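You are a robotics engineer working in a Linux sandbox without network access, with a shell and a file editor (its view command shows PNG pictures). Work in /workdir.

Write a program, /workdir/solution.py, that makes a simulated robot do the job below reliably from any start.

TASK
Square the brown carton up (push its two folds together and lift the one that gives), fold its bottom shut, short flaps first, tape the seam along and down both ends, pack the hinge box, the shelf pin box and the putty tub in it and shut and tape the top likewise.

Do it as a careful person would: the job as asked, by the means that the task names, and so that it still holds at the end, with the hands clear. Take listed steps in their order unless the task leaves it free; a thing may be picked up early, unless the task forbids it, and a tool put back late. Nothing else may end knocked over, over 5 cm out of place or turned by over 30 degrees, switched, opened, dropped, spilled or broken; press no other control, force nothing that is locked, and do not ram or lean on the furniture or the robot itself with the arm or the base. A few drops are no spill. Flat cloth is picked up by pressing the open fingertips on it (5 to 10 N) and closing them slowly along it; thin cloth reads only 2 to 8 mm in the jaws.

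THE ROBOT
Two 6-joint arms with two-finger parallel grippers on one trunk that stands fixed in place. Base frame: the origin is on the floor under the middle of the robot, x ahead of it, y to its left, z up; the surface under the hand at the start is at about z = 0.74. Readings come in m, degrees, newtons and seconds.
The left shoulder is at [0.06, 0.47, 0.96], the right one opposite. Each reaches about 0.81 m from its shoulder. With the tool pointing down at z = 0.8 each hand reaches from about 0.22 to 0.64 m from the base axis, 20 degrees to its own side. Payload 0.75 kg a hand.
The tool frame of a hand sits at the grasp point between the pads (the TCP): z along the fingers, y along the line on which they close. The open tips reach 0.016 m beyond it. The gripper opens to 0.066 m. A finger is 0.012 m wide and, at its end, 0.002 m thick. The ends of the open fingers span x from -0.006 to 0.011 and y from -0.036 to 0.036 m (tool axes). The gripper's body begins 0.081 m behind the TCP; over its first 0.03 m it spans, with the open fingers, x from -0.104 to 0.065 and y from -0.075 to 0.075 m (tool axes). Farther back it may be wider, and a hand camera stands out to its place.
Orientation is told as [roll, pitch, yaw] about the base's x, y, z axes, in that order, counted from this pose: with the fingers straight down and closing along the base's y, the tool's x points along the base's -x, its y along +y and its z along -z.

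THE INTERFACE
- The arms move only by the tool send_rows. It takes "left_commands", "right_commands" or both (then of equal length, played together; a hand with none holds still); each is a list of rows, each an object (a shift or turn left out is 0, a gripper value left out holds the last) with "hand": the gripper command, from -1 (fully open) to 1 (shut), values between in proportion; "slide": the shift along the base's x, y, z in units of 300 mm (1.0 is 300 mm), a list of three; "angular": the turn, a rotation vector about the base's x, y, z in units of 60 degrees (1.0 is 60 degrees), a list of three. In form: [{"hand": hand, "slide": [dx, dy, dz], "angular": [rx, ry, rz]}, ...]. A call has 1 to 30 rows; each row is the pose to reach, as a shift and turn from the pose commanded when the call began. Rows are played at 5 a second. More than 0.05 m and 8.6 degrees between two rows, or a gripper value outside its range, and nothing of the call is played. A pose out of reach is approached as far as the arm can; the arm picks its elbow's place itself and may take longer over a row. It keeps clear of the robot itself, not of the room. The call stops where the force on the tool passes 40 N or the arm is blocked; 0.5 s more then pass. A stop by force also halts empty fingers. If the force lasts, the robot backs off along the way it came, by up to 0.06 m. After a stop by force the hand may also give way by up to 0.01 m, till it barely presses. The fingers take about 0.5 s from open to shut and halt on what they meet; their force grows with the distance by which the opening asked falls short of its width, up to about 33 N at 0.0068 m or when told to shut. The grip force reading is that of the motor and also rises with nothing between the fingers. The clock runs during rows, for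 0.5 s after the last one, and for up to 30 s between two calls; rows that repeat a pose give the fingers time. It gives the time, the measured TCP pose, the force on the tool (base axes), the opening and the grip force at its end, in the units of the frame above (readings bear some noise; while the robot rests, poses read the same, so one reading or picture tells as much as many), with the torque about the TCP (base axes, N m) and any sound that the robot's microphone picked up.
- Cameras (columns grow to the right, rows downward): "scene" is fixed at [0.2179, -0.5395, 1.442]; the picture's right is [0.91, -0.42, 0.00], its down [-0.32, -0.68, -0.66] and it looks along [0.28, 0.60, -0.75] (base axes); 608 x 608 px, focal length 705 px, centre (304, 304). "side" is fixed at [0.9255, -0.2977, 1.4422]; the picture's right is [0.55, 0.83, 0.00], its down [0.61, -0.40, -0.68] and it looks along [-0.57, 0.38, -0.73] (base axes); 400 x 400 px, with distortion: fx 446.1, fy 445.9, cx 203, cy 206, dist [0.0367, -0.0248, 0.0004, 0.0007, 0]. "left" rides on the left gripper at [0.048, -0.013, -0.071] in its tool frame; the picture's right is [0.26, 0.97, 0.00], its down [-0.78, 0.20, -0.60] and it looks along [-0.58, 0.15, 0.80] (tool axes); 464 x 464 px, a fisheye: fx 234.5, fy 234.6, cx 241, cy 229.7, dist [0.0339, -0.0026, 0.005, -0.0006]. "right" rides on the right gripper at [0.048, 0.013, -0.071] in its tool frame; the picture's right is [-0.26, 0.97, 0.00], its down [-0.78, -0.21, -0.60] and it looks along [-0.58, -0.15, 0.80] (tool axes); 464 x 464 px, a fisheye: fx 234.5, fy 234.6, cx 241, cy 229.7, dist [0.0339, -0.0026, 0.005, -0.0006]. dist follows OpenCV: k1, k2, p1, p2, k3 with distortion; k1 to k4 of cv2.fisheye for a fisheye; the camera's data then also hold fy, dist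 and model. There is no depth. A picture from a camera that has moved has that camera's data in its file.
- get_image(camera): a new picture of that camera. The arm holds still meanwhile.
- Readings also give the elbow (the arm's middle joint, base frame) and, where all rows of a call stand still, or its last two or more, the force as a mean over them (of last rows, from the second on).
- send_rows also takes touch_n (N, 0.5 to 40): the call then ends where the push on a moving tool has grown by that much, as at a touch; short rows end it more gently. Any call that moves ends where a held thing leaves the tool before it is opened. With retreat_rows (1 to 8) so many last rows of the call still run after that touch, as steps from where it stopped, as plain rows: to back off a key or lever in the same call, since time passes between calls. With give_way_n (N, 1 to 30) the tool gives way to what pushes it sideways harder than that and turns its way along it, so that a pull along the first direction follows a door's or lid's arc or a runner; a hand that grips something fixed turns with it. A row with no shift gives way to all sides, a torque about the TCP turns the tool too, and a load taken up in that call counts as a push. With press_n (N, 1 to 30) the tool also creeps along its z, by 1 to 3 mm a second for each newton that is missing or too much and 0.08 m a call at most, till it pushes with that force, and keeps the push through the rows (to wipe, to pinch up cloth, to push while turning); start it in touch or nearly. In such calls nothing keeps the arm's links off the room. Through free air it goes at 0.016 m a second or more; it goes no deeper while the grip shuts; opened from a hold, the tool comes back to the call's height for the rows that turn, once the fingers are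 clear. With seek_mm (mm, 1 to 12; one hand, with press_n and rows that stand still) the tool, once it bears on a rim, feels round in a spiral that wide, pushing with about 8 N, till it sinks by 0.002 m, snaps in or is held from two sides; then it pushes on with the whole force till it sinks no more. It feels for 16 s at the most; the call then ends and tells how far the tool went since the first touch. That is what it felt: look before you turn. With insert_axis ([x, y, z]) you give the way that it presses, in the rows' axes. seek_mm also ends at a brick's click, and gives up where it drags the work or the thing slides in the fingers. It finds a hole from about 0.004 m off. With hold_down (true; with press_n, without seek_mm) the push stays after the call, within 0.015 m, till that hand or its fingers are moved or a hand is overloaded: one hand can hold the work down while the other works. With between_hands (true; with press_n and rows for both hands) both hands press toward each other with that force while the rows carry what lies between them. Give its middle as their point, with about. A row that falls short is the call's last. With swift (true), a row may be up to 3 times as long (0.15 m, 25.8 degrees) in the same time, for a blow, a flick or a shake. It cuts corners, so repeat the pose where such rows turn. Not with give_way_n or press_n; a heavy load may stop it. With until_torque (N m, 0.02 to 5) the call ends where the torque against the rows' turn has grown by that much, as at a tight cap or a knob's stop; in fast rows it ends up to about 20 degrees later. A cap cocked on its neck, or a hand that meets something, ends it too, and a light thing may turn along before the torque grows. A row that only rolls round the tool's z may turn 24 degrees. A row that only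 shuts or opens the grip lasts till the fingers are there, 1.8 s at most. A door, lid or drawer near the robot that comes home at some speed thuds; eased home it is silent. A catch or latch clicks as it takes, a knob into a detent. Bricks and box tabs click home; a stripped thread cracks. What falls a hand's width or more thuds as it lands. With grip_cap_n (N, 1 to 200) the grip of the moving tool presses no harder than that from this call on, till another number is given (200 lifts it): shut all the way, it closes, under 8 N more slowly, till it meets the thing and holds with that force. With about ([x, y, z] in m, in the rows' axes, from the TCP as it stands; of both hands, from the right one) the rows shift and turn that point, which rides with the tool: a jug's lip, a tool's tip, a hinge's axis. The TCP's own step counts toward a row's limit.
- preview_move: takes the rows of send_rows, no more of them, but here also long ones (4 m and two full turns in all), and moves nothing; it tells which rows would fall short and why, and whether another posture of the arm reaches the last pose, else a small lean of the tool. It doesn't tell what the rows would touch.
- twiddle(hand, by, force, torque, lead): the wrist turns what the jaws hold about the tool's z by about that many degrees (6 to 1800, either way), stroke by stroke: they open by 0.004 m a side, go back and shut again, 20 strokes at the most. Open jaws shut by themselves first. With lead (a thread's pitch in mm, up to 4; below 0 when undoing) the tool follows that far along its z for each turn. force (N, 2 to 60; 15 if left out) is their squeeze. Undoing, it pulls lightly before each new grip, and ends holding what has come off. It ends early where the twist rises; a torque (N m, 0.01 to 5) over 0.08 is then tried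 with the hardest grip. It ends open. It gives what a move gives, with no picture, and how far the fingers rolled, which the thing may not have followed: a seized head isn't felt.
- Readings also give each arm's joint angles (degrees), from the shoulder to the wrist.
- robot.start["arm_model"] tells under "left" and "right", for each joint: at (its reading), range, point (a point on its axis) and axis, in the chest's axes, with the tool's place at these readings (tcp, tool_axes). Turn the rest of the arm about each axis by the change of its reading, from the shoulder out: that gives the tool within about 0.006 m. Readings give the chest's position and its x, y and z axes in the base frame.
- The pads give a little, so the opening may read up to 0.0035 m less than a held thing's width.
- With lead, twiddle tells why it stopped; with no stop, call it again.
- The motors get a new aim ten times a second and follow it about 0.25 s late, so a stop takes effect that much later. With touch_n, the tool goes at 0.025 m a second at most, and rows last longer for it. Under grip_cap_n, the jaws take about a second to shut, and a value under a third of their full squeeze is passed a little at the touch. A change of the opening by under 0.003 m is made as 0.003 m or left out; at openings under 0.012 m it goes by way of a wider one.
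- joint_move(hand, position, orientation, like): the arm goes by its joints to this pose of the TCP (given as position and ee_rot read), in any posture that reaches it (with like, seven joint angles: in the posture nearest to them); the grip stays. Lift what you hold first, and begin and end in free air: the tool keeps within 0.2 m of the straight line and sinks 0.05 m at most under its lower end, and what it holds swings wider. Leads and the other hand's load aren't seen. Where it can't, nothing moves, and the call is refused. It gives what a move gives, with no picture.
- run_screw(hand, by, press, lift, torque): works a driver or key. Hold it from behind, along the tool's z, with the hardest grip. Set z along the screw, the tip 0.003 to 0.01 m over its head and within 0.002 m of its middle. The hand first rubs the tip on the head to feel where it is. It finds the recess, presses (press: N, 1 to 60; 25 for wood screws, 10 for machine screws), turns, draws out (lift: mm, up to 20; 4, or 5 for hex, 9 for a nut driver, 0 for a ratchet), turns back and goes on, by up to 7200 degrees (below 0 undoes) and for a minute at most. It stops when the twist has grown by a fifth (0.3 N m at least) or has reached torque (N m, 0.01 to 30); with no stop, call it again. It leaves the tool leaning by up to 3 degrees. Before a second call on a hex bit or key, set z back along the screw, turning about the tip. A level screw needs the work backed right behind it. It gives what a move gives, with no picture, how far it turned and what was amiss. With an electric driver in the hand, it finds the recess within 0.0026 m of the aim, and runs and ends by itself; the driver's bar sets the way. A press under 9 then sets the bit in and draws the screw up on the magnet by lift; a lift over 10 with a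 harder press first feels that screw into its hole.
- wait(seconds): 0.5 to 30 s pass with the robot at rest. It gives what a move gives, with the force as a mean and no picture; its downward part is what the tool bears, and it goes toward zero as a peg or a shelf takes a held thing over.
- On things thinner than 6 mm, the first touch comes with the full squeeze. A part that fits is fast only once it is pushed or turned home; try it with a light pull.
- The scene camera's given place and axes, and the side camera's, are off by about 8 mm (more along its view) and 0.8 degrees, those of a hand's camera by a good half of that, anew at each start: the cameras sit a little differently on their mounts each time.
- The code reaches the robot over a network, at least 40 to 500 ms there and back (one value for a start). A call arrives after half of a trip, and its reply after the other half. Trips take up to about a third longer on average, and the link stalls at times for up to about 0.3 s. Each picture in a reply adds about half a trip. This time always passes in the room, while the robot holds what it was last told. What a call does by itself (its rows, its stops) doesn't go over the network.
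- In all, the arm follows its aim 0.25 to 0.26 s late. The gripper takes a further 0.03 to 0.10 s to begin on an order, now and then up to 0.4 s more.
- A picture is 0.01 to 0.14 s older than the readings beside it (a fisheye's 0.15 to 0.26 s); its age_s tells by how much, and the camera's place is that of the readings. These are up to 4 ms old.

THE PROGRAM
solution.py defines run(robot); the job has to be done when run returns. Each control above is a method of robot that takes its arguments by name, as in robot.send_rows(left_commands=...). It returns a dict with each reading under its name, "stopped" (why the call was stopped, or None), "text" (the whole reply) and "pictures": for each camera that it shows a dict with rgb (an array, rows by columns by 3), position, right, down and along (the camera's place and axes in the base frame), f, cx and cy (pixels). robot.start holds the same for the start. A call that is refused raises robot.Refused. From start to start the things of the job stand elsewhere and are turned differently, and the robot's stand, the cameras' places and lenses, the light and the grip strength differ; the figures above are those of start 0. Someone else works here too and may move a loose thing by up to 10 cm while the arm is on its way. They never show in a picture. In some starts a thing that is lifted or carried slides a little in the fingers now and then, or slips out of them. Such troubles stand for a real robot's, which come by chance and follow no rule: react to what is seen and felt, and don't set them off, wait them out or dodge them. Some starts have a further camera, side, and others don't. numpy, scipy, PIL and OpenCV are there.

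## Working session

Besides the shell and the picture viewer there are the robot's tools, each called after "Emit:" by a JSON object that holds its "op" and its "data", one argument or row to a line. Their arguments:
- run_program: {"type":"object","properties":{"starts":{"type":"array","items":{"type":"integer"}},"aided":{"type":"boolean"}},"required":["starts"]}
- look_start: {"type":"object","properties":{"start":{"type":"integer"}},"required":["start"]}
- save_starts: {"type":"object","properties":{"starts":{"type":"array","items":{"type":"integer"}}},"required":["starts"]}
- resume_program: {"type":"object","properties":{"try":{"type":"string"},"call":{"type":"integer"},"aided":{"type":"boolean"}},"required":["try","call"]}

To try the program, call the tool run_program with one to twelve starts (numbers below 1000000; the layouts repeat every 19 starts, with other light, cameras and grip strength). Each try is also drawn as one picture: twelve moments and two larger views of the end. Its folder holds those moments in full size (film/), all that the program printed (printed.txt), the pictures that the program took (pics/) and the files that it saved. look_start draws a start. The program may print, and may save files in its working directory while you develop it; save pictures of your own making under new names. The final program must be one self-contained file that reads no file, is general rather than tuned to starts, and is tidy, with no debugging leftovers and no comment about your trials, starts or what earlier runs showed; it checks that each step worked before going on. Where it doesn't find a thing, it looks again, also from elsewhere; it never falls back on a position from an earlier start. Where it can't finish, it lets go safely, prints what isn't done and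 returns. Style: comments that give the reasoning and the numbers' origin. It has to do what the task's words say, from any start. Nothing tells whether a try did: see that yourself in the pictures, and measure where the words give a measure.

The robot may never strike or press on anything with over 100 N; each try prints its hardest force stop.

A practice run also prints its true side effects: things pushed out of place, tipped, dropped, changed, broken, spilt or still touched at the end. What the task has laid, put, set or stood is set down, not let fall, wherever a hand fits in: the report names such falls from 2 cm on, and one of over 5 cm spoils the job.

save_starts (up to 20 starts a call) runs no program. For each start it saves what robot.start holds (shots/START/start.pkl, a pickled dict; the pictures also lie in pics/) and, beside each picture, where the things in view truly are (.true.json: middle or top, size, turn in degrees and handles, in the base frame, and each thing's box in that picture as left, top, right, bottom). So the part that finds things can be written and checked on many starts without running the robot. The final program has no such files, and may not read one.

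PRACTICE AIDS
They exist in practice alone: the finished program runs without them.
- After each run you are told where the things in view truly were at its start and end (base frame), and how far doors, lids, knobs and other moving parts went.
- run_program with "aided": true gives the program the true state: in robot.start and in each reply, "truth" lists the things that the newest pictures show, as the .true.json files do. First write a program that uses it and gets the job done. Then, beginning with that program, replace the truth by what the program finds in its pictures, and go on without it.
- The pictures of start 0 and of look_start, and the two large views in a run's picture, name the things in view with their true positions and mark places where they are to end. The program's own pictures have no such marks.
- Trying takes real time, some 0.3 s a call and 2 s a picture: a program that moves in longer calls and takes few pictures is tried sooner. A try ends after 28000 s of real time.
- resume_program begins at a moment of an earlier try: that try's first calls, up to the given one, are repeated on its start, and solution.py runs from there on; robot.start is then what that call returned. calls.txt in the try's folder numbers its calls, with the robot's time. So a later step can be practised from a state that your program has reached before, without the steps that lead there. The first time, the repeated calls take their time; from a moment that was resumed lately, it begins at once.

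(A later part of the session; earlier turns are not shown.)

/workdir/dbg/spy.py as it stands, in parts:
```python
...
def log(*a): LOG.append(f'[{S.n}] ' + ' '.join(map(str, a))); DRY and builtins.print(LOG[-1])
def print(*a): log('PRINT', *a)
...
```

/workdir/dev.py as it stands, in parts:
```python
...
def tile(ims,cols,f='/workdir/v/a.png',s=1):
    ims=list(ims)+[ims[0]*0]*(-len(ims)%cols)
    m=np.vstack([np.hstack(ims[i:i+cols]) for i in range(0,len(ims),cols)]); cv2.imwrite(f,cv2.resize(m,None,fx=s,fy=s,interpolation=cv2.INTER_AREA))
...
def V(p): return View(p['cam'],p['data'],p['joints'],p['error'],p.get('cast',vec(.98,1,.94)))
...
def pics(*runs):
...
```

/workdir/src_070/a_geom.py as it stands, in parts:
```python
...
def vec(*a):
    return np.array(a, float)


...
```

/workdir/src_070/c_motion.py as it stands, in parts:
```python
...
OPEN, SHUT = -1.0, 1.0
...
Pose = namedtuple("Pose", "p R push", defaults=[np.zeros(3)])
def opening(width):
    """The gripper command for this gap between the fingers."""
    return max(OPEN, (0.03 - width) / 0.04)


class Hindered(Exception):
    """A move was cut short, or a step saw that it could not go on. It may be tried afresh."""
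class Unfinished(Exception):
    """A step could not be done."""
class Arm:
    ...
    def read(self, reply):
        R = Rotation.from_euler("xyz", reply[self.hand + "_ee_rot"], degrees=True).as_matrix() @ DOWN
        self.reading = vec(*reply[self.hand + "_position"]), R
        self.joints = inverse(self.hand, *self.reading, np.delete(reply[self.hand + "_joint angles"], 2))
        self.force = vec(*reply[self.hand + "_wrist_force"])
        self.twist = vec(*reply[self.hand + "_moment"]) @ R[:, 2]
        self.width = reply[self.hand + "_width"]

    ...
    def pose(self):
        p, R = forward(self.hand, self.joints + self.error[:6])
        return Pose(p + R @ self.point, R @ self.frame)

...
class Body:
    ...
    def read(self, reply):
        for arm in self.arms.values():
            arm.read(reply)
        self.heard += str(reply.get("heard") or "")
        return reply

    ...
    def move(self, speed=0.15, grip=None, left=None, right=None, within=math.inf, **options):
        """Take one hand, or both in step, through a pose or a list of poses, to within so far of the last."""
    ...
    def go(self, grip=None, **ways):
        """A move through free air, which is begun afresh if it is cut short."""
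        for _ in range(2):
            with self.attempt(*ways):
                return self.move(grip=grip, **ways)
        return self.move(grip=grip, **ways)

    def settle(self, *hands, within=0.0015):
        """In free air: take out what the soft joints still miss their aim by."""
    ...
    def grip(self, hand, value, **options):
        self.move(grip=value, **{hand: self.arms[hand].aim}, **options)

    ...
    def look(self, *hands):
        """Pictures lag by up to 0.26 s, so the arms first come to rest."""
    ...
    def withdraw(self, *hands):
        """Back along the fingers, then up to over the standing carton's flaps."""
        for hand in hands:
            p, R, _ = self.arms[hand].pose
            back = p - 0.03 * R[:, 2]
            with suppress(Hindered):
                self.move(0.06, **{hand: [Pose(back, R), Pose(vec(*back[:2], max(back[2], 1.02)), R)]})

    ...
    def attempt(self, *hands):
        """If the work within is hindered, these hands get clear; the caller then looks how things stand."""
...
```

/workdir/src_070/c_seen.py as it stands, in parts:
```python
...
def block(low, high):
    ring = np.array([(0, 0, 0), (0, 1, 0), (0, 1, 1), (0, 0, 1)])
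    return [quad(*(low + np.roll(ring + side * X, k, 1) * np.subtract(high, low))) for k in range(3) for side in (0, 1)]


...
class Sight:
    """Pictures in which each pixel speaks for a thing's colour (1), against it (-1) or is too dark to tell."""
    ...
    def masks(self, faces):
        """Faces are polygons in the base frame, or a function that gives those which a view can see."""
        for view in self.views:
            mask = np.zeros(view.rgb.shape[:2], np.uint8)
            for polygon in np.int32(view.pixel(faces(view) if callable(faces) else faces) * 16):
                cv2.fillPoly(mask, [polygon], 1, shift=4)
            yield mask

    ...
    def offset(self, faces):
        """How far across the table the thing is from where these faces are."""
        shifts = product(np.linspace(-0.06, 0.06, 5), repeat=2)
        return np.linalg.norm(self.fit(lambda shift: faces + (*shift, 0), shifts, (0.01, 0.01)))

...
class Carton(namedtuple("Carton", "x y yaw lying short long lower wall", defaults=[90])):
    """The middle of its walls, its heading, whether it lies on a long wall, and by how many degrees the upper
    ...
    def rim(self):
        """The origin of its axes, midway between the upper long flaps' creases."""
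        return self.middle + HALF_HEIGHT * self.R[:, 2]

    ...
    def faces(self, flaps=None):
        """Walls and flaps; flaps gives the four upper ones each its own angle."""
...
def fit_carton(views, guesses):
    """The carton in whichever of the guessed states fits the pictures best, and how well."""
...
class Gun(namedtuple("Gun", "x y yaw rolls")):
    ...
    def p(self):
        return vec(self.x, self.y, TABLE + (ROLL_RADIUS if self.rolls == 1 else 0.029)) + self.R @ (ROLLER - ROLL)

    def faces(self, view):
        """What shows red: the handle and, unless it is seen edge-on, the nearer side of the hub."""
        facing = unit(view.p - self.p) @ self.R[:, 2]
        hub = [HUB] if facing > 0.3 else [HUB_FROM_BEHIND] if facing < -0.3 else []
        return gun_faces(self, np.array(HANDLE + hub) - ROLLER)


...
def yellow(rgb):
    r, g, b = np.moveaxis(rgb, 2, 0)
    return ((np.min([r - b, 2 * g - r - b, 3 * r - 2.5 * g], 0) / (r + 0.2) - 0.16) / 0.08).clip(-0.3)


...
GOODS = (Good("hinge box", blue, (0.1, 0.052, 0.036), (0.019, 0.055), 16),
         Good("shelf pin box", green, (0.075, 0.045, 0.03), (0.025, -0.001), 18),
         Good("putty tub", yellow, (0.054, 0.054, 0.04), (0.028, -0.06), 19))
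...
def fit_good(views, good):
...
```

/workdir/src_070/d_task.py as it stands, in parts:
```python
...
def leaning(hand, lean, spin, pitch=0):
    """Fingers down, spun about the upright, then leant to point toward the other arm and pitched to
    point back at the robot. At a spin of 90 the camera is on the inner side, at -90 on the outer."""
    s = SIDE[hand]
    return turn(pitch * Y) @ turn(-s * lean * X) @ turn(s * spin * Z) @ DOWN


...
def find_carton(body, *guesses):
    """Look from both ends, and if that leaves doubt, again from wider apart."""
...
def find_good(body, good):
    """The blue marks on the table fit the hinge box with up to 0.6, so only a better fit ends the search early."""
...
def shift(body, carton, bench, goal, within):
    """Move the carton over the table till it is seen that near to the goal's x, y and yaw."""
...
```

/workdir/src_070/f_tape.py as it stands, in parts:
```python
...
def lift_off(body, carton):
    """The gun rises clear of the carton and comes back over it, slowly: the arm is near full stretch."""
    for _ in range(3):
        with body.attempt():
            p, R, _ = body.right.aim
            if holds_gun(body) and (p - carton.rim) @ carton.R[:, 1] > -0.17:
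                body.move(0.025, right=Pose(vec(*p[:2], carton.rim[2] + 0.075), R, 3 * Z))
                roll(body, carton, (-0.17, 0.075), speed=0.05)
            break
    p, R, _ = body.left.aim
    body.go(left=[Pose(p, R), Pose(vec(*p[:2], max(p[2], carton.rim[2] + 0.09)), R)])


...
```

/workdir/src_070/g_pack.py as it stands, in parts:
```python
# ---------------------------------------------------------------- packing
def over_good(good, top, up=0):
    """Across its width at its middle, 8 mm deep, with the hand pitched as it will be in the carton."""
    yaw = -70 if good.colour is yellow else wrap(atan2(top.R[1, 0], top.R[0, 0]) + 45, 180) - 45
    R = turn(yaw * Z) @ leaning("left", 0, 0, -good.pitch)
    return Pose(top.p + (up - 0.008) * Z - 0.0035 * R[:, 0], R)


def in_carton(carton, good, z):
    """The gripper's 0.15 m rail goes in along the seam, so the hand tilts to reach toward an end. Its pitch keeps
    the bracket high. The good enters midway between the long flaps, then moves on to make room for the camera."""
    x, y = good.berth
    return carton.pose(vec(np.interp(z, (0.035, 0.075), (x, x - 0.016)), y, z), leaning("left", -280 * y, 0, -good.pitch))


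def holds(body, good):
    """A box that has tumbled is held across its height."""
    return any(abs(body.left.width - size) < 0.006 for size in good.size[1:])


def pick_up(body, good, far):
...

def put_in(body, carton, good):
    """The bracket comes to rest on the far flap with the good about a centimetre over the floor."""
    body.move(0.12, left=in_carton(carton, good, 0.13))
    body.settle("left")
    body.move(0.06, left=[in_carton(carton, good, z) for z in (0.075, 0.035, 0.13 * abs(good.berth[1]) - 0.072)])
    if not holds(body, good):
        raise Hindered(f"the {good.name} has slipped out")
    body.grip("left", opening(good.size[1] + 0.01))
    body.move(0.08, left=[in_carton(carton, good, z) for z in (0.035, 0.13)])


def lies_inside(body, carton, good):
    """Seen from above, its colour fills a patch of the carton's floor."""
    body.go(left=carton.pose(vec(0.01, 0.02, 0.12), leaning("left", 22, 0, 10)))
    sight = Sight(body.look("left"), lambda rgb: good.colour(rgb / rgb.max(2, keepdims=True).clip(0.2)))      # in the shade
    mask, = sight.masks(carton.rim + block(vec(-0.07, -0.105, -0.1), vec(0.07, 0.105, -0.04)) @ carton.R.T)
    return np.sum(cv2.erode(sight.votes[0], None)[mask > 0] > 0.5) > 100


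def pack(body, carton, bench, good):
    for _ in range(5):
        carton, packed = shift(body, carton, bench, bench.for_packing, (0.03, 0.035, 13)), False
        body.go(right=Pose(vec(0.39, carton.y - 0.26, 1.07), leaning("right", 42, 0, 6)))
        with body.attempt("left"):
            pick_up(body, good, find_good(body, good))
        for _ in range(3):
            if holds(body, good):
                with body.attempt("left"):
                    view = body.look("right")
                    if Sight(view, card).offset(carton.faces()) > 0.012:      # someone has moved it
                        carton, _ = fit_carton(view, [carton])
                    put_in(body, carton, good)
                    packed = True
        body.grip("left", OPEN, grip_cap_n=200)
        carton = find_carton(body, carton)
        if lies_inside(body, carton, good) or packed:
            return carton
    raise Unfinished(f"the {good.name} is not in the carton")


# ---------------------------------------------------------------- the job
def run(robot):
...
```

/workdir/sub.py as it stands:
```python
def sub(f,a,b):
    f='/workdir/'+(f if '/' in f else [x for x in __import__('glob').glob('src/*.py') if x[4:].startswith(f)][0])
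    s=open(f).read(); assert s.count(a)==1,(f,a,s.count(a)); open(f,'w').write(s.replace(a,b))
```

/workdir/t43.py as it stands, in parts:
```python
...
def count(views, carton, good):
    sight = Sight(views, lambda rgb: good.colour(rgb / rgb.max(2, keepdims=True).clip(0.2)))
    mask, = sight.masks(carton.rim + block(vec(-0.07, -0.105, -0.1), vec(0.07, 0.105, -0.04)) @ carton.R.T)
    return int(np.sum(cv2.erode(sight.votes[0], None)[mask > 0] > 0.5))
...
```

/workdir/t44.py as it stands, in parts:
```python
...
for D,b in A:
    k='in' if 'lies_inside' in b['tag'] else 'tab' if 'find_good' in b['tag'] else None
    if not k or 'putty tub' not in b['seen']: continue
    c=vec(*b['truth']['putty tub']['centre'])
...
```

View /workdir/v/a.png

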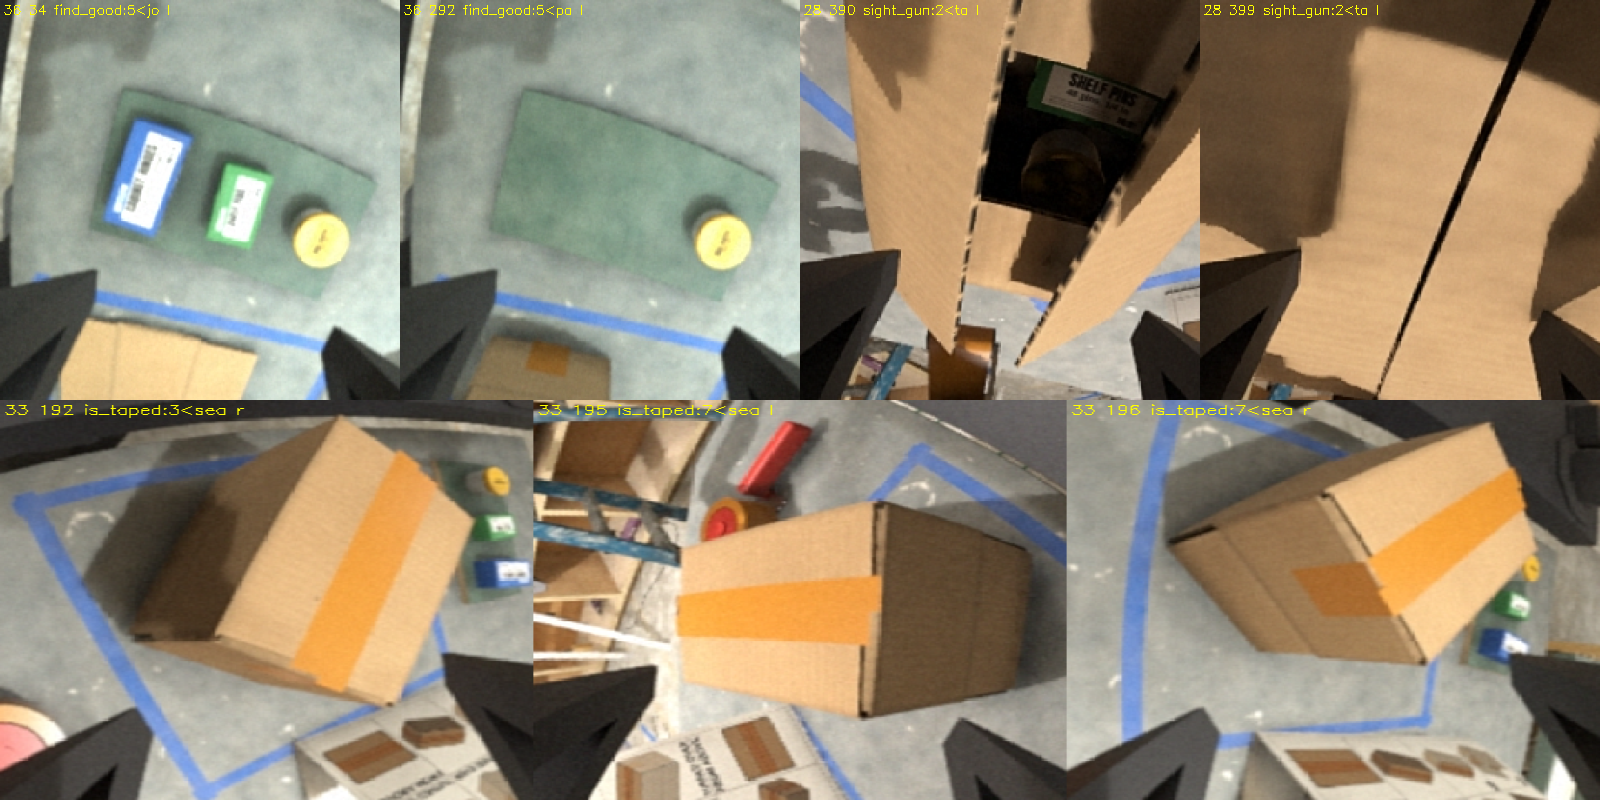

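```bash
cd /workdir && python3 - <<'E'
import re,glob
for f in sorted(glob.glob('runs/06[5-9]*/log.txt')+glob.glob('runs/07*/log.txt')):
    L=open(f).read().splitlines(); o=[]
    for i,l in enumerate(L):
        m=re.search(r'roll \(114 12\) \((.*?)\).*slip \((.*?)\)',l)
        if m:
            n=re.search(r'\) \((.*?)\)',L[i+1]); d=[x for x in L[i:i+12] if 'roll (126 -54)' in x]
            o.append(f"{m[1]} s{m[2].split()[1]} > {n and n[1]} {d and d[0].count('rip')}")
    print(f[6:-8].replace('_start','_'),' | '.join(o))
E
```

```text
65_10 
65_13 
65_8 
65_9 
66_0 -1 123 2 s-2 > 3 142 -11 1 | 1 119 6 s-1 > 1 141 -14 2
66_11 4 120 4 s6 > 7 141 -14 1 | 9 105 11 s3 > 2 141 -14 2
66_12 1 109 10 s5 > -3 145 -15 1 | -2 107 12 s4 > -6 143 -18 2
66_14 -3 122 4 s3 > -3 140 -13 1 | 0 108 11 s0 > -5 142 -12 2
66_15 -5 121 3 s-2 > -1 145 -11 2 | -3 121 3 s-2 > 2 140 -11 2
66_16 6 102 11 s-5 > 3 141 -12 1
66_17 7 106 11 s1 > 3 143 -9 1 | 4 107 12 s1 > 3 139 -14 3
66_18 3 106 11 s-2 > -0 142 -10 1 | 4 105 11 s-3 > 1 140 -12 2
67_16 4 103 11 s-5 > -0 143 -10 2
67_20 3 115 9 s-0 > 4 144 -13 1 | 8 107 12 s-1 > 2 143 -13 2
67_21 
67_22 -1 125 -1 s5 > 2 141 -12 2 | -4 116 6 s3 > -5 141 -14 2
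67_23 -11 124 0 s6 > -6 143 -12 1 | -10 128 -3 s8 > -6 144 -15 3
67_24 0 106 11 s-5 > 8 138 -14 1 | -27 108 15 s-5 > -30 140 -6 0 | 4 105 11 s-4 > 1 137 -11 1 | 6 105 11 s-4 > 4 139 -11 1 | 2 106 11 s-5 > -1 139 -11 2 | 6 106 11 s-6 > 3 140 -10 2
67_25 -7 126 -2 s1 > -3 144 -14 1 | -1 107 11 s-0 > -9 140 -20 2
67_26 1 117 6 s3 > 1 141 -12 1 | 2 123 3 s5 > 11 142 -17 2
68_16 3 105 11 s-3 > 0 141 -12 2
69_21 6 114 10 s5 > 5 142 -10 1 | 3 111 11 s5 > -0 142 -15 2
69_22 8 107 11 s2 > 5 140 -11 1 | 2 110 10 s2 > -2 142 -14 2
69_24 -4 107 11 s-4 > -3 137 -10 1 | 1 106 11 s-5 > -3 139 -14 2
69_27 2 125 1 s3 > 2 143 -12 1 | -1 120 3 s-0 > -0 147 -12 2
69_28 -1 117 6 s4 > 4 143 -15 1
69_29 5 106 11 s-3 > 3 141 -11 1 | 4 107 11 s-2 > 2 144 -14 3
69_30 -8 125 1 s7 > -5 146 -16 1 | -5 114 9 s5 > -8 145 -16 2
69_31 4 107 11 s3 > -1 143 -16 1
70_27 -1 117 6 s1 > -2 143 -13 1 | -2 120 4 s2 > -4 138 -18 3
70_28 -3 123 1 s5 > -2 145 -13 2 | 0 119 5 s4 > -2 145 -13 3
70_32 -2 118 6 s3 > 4 139 -16 1 | 6 108 11 s2 > -3 139 -14 2
70_33 1 127 -1 s5 > 18 143 -19 0 | 1 128 -3 s5 > 5 146 -14 1 | -6 124 0 s5 > -6 142 -16 3
70_34 1 126 1 s3 > 3 144 -10 1 | -1 124 0 s2 > 1 143 -13 3
70_35 7 106 11 s-1 > 4 142 -11 2 | 5 105 11 s-3 > 3 137 -11 2
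70_36 -3 118 6 s6 > -3 145 -13 1 | -8 125 0 s4 > -6 142 -13 3
70_37 -2 104 11 s-3 > -2 139 -10 1 | 3 106 11 s-2 > -3 139 -14 2
70_38 3 113 10 s-1 > 2 141 -12 1 | 3 109 12 s-3 > -2 143 -15 2
70_39 1 124 1 s1 > 1 141 -13 1 | 1 123 0 s-0 > 6 142 -16 2
```

```bash
cd /workdir && cat > t45.py <<'E'
from dev import *
import dev
from multiprocessing import Pool
cv2.setNumThreads(1)
A=pics(*sys.argv[2:]); K=float(sys.argv[1])
def y2(rgb):
    r, g, b = np.moveaxis(rgb, 2, 0)
    return ((np.min([r - b, K*(3 * g - r - 2*b), 3 * r - 2.5 * g], 0) / (r + 0.2) - 0.16) / 0.08).clip(-0.3)
if K: dev.yellow=y2
G=GOODS[2]._replace(colour=dev.yellow)
def count(views, carton, good):
    sight = Sight(views, lambda rgb: good.colour(rgb / rgb.max(2, keepdims=True).clip(0.2)))
    mask, = sight.masks(carton.rim + block(vec(-0.07, -0.105, -0.1), vec(0.07, 0.105, -0.04)) @ carton.R.T)
    return int(np.sum(cv2.erode(sight.votes[0], None)[mask > 0] > 0.5))
R=([],[]); F=[]
for D,b in A:
    if 'putty tub' not in b['truth']: continue
    c=vec(*b['truth']['putty tub']['centre'])
    if 'lies_inside' in b['tag']: R[int(c[1]<.15)].append(count([V(b)],Carton(*b['carton']),G))
    elif ('find_good' in b['tag'] or 'pick_up:2' in b['tag'] and np.linalg.norm((c-b['poses']['left'].p)[:2])<.03) and c[1]>.2 and (not F or F[-1][0]!=D or np.abs(F[-1][1]['joints']-b['joints']).max()>3): F.append((D,b,c))
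def one(i):
    D,b,c=F[i]; t,q=fit_good([V(b)],G); return round(float(q),2),round(np.linalg.norm(t.p-c-.02*Z)*1000),D[1:].replace('_start','_'),b['n']
O=Pool(2).map(one,range(len(F)))
print('out',sorted(R[0])[-4:],'in',sorted(R[1])); print(len(O),sorted(O)[:5],np.median([o[0] for o in O]),sorted(O,key=lambda o:-o[1])[:4])
E
for k in 0 0.6 0.7; do python3 t45.py $k 067 069 070; done; grep -v roll runs/070_start37/log.txt | sed -n '/^\[33[0-9]\]/,/^\[42[0-9]\]/p' | cut -c1-140
```

```text
out [0, 0, 3, 4] in [0, 15, 99, 102, 255, 288, 325, 359, 391, 457]
55 [(0.56, 16, '70_36', 232), (0.59, 15, '70_36', 28), (0.65, 4, '70_38', 28), (0.68, 3, '70_32', 340), (0.7, 3, '70_27', 28)] 0.81 [(0.82, 16, '69_30', 28), (0.84, 16, '69_31', 28), (0.56, 16, '70_36', 232), (0.83, 15, '70_35', 28)]
out [35, 39, 41, 56] in [1036, 1193, 1246, 1264, 1422, 1428, 1455, 1543, 1560, 1581]
55 [(0.34, 3, '70_32', 340), (0.36, 2, '70_32', 28), (0.47, 7, '70_28', 28), (0.47, 8, '69_28', 28), (0.5, 5, '70_38', 325)] 0.77 [(0.82, 8, '67_22', 317), (0.47, 8, '69_28', 28), (0.93, 8, '69_28', 290), (0.9, 8, '69_30', 298)]
out [173, 234, 304, 562] in [1132, 1357, 1397, 1455, 1697, 1730, 1809, 1920, 1966, 2208]
55 [(0.37, 746, '70_32', 28), (0.44, 8, '69_28', 28), (0.44, 9, '70_28', 28), (0.45, 302, '70_32', 340), (0.46, 7, '67_25', 28)] 0.7 [(0.37, 746, '70_32', 28), (0.45, 302, '70_32', 340), (0.44, 9, '70_28', 28), (0.77, 8, '67_22', 317)]
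[330] pack:15 (381 19) 0  s0 l0 w90 err(4 5 1) q0.73 
[333] NOT inside hinge(14 53 765)t0 shelf(23 -7 759)t0 putty(25 -70 767)t0
[333] packed hinge(16 59 765)t0 shelf(28 -1 759)t0 putty(31 -64 767)t0
[333] PRINT Done: pack the putty tub
[343] shift:17 (385 34) 1  s0 l0 w90 err(3 7 1) q0.64 RT=-21
[355] shift:17 (398 -15) 0  s0 l0 w90 err(3 7 0) q0.62 RT=-20
[364] fold_shut:15 (397 -5) -0  s0 l0 w90 err(3 7 1) q0.78 LT=54 RT=-3
[372] fold_shut:15 (398 -10) 0  s55 l0 w90 err(4 6 0) q0.83 LT=56 RT=56
[386] fold_shut:15 (398 -10) 2  s85 l30 w90 err(2 6 0) q0.84 BT=30 FT=28 LT=84 RT=85
[398] fold_shut:15 (397 -9) 3  s85 l50 w90 err(2 7 1) q0.85 BT=51 FT=50 LT=87 RT=87
[398] PRINT Done: fold the top shut
[407] shift:17 (377 -12) 42  s85 l50 w90 err(2 6 -0) q0.84 BT=51 FT=50 LT=87 RT=87
[410] find_gun:6 (466 -338) 10 r0/1 q0.88 err(11 12 -0)
[414] take_gun:5 (466 -341) 10 r0/1 q0.83 err(10 9 0)
[429]     tape:5 gun moved (1 0 12) q0.44 err(2 -2 -12)
```

```bash
cd /workdir && for k in 0.45 0.5; do python3 t45.py $k 066 067 069 070; done
```

```text
out [0, 1, 1, 2] in [637, 691, 789, 803, 905, 920, 1012, 1057, 1096, 1129]
71 [(0.59, 3, '70_32', 340), (0.63, 3, '70_32', 28), (0.64, 1, '66_14', 28), (0.68, 4, '70_38', 28), (0.69, 3, '70_38', 325)] 0.87 [(0.87, 16, '66_17', 28), (0.86, 15, '69_31', 28), (0.78, 14, '70_36', 28), (0.77, 14, '70_36', 232)]
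out [2, 4, 4, 9] in [877, 1000, 1010, 1011, 1034, 1148, 1180, 1234, 1281, 1362]
71 [(0.45, 3, '70_32', 340), (0.48, 3, '70_32', 28), (0.57, 1, '66_14', 28), (0.57, 8, '69_28', 28), (0.59, 3, '70_38', 325)] 0.86 [(0.88, 15, '69_31', 28), (0.86, 15, '70_36', 232), (0.86, 14, '70_36', 28), (0.91, 10, '66_11', 287)]
```

```bash
cd /workdir && python3 - <<'E'
from sub import sub
sub('c_s','''    return ((np.min([r - b, 2 * g - r - b, 3 * r - 2.5 * g], 0) / (r + 0.2) - 0.16) / 0.08).clip(-0.3)''',
'''    not_grey, not_brown, not_green = r - b, 0.45 * (3 * g - r - 2 * b), 3 * r - 2.5 * g
    return ((np.min([not_grey, not_brown, not_green], 0) / (r + 0.2) - 0.16) / 0.08).clip(-0.3)''')
s=open('src/g_pack.py').read()
i=s.index('def put_in'); j=s.index('# ---------------------------------------------------------------- the job')
s=s[:i]+'''def put_in(body, carton, good):
    """The bracket comes to rest on the far flap with the good about a centimetre over the floor."""
    body.move(0.12, left=in_carton(carton, good, 0.13))
    body.settle("left")
    body.move(0.06, left=[in_carton(carton, good, z) for z in (0.075, 0.035, 0.13 * abs(good.berth[1]) - 0.072)])
    if not holds(body, good):
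        raise Hindered(f"the {good.name} has slipped out")
    with suppress(Hindered):      # resting on the flap, the hand may be reported as short of its pose
        body.grip("left", opening(good.size[1] + 0.01), grip_cap_n=NO_CAP)
    body.move(0.08, left=[in_carton(carton, good, z) for z in (0.035, 0.13)])


def set_back(body, good, top):
    """Empty the hand without letting anything fall."""
    if holds(body, good):
        body.go(left=over_good(good, top, 0.2))
        with body.attempt():
            body.move(0.06, left=over_good(good, top, 0.005))
    body.grip("left", OPEN, grip_cap_n=NO_CAP)
    body.withdraw("left")


def lies_inside(body, carton, good):
    """Seen from above, even the smallest good shows over 300 px of its colour on the carton's floor."""
    body.go(left=carton.pose(vec(0.01, 0.02, 0.12), leaning("left", 22, 0, 10)))
    sight = Sight(body.look("left"), lambda rgb: good.colour(rgb / rgb.max(2, keepdims=True).clip(0.2)))      # in the shade
    mask, = sight.masks(carton.rim + block(vec(-0.07, -0.105, -0.1), vec(0.07, 0.105, -0.04)) @ carton.R.T)
    return np.sum(cv2.erode(sight.votes[0], None)[mask > 0] > 0.5) > 100


def pack(body, carton, bench, good):
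    for _ in range(6):
        carton = shift(body, carton, bench, bench.for_packing, (0.03, 0.035, 13))
        body.go(right=Pose(vec(0.39, carton.y - 0.26, 1.07), leaning("right", 42, 0, 6)))      # it watches the carton
        top = find_good(body, good)
        with body.attempt("left"):
            pick_up(body, good, top)
            views = body.look("right")
            if Sight(views, card).offset(carton.faces()) > 0.012:      # someone has moved it
                carton, _ = fit_carton(views, [carton])
            put_in(body, carton, good)
            return find_carton(body, carton)
        set_back(body, good, top)
        packed = lies_inside(body, carton, good)      # it may have slipped out over the carton
        carton = find_carton(body, carton)
        if packed:
            return carton
    raise Unfinished(f"the {good.name} is not in the carton")


'''+s[j:]
s=s.replace('# ---------------------------------------------------------------- packing\n','# ---------------------------------------------------------------- packing\nNO_CAP = 200      # the value of grip_cap_n that gives the hand its full grip again\n\n\n')
open('src/g_pack.py','w').write(s)
sub('f_','''    body.go(left=[Pose(p, R), Pose(vec(*p[:2], max(p[2], carton.rim[2] + 0.09)), R)])
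''','''    with body.attempt("left"):
        body.move(left=[Pose(p, R), Pose(vec(*p[:2], max(p[2], carton.rim[2] + 0.09)), R)])
''')
E
cat mk.sh; cat src/*.py > /tmp/all.py; python3 - <<'E'
import re,collections,ast
s=open('/tmp/all.py').read(); t=ast.parse(s)
names=collections.Counter(re.findall(r'[A-Za-z_]\w*',re.sub(r'""".*?"""|#[^\n]*','',s,flags=re.S)))
defs=[n.name for n in ast.walk(t) if isinstance(n,(ast.FunctionDef,ast.ClassDef))]+[n.id for n in ast.walk(t) if isinstance(n,ast.Name) and isinstance(n.ctx,ast.Store)]
print([d for d in set(defs) if names[d]<2])
st={n.attr for n in ast.walk(t) if isinstance(n,ast.Attribute) and isinstance(n.ctx,ast.Store)}; ld={n.attr for n in ast.walk(t) if isinstance(n,ast.Attribute) and isinstance(n.ctx,ast.Load)}
print(st-ld); print(collections.Counter(min(len(l)//10*10,130) for l in s.splitlines()))
E
python3 -m pyflakes /tmp/all.py
```

```text
#!/bin/bash
# ./mk.sh ex/eN.py [mark.pkl]
cd /workdir; (cat src/*.py dbg/spy.py; python3 -c "
import sys
print('RESUME =', repr(open(sys.argv[1],'rb').read()) if len(sys.argv)>1 else None)" $2; cat $1) > solution.py; python3 -m py_compile solution.py
[ -n "$2" ] && python3 -c "from dev import *;print('call',pickle.load(open('$2','rb'))['n'])"; true
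['run', 'ray']
{'force', 'heard'}
Counter({0: 319, 20: 188, 30: 170, 70: 121, 50: 118, 40: 116, 80: 107, 100: 100, 60: 96, 10: 91, 90: 88, 110: 55, 120: 13})
python3.13: No module named pyflakes
```

```bash
cd /workdir; for d in runs/070*; do echo $d $(grep roll $d/log.txt | grep snap | sed 's/.*roll (\([^)]*\)).*/(\1)/' | tr -d '\n'); done; python3 - <<'E'
from dev import *
ims=[]
for D,p in pics('070_start34','070_start35','070_start38'):
    if 'is_taped:7' in p['tag']: ims.append(cv2.resize(np.asarray(p['data']['rgb'])[20:220,130:330,::-1],(330,330),interpolation=cv2.INTER_CUBIC))
tile(ims,4)
E
```

```text
runs/070_start27 (126 -40)(-126 2)(126 -54)(126 -40)
runs/070_start28 (126 -40)(-126 2)(-126 2)(126 -54)(126 -40)
runs/070_start32 (137 -40)(-126 2)(126 -54)(126 -40)
runs/070_start33 (137 -40)(126 -40)(-126 2)(126 -54)(126 -40)
runs/070_start34 (126 -40)(-126 2)(126 -54)(126 -40)
runs/070_start35 (126 -40)(-126 2)(126 -54)(126 -40)
runs/070_start36 (126 -40)(-126 2)(126 -54)(126 -40)
runs/070_start37 (137 -40)(-126 2)(126 -54)(137 -40)
runs/070_start38 (126 -40)(-126 2)(126 -54)(126 -40)
runs/070_start39 (126 -40)(-126 2)(126 -54)(126 -40)
```

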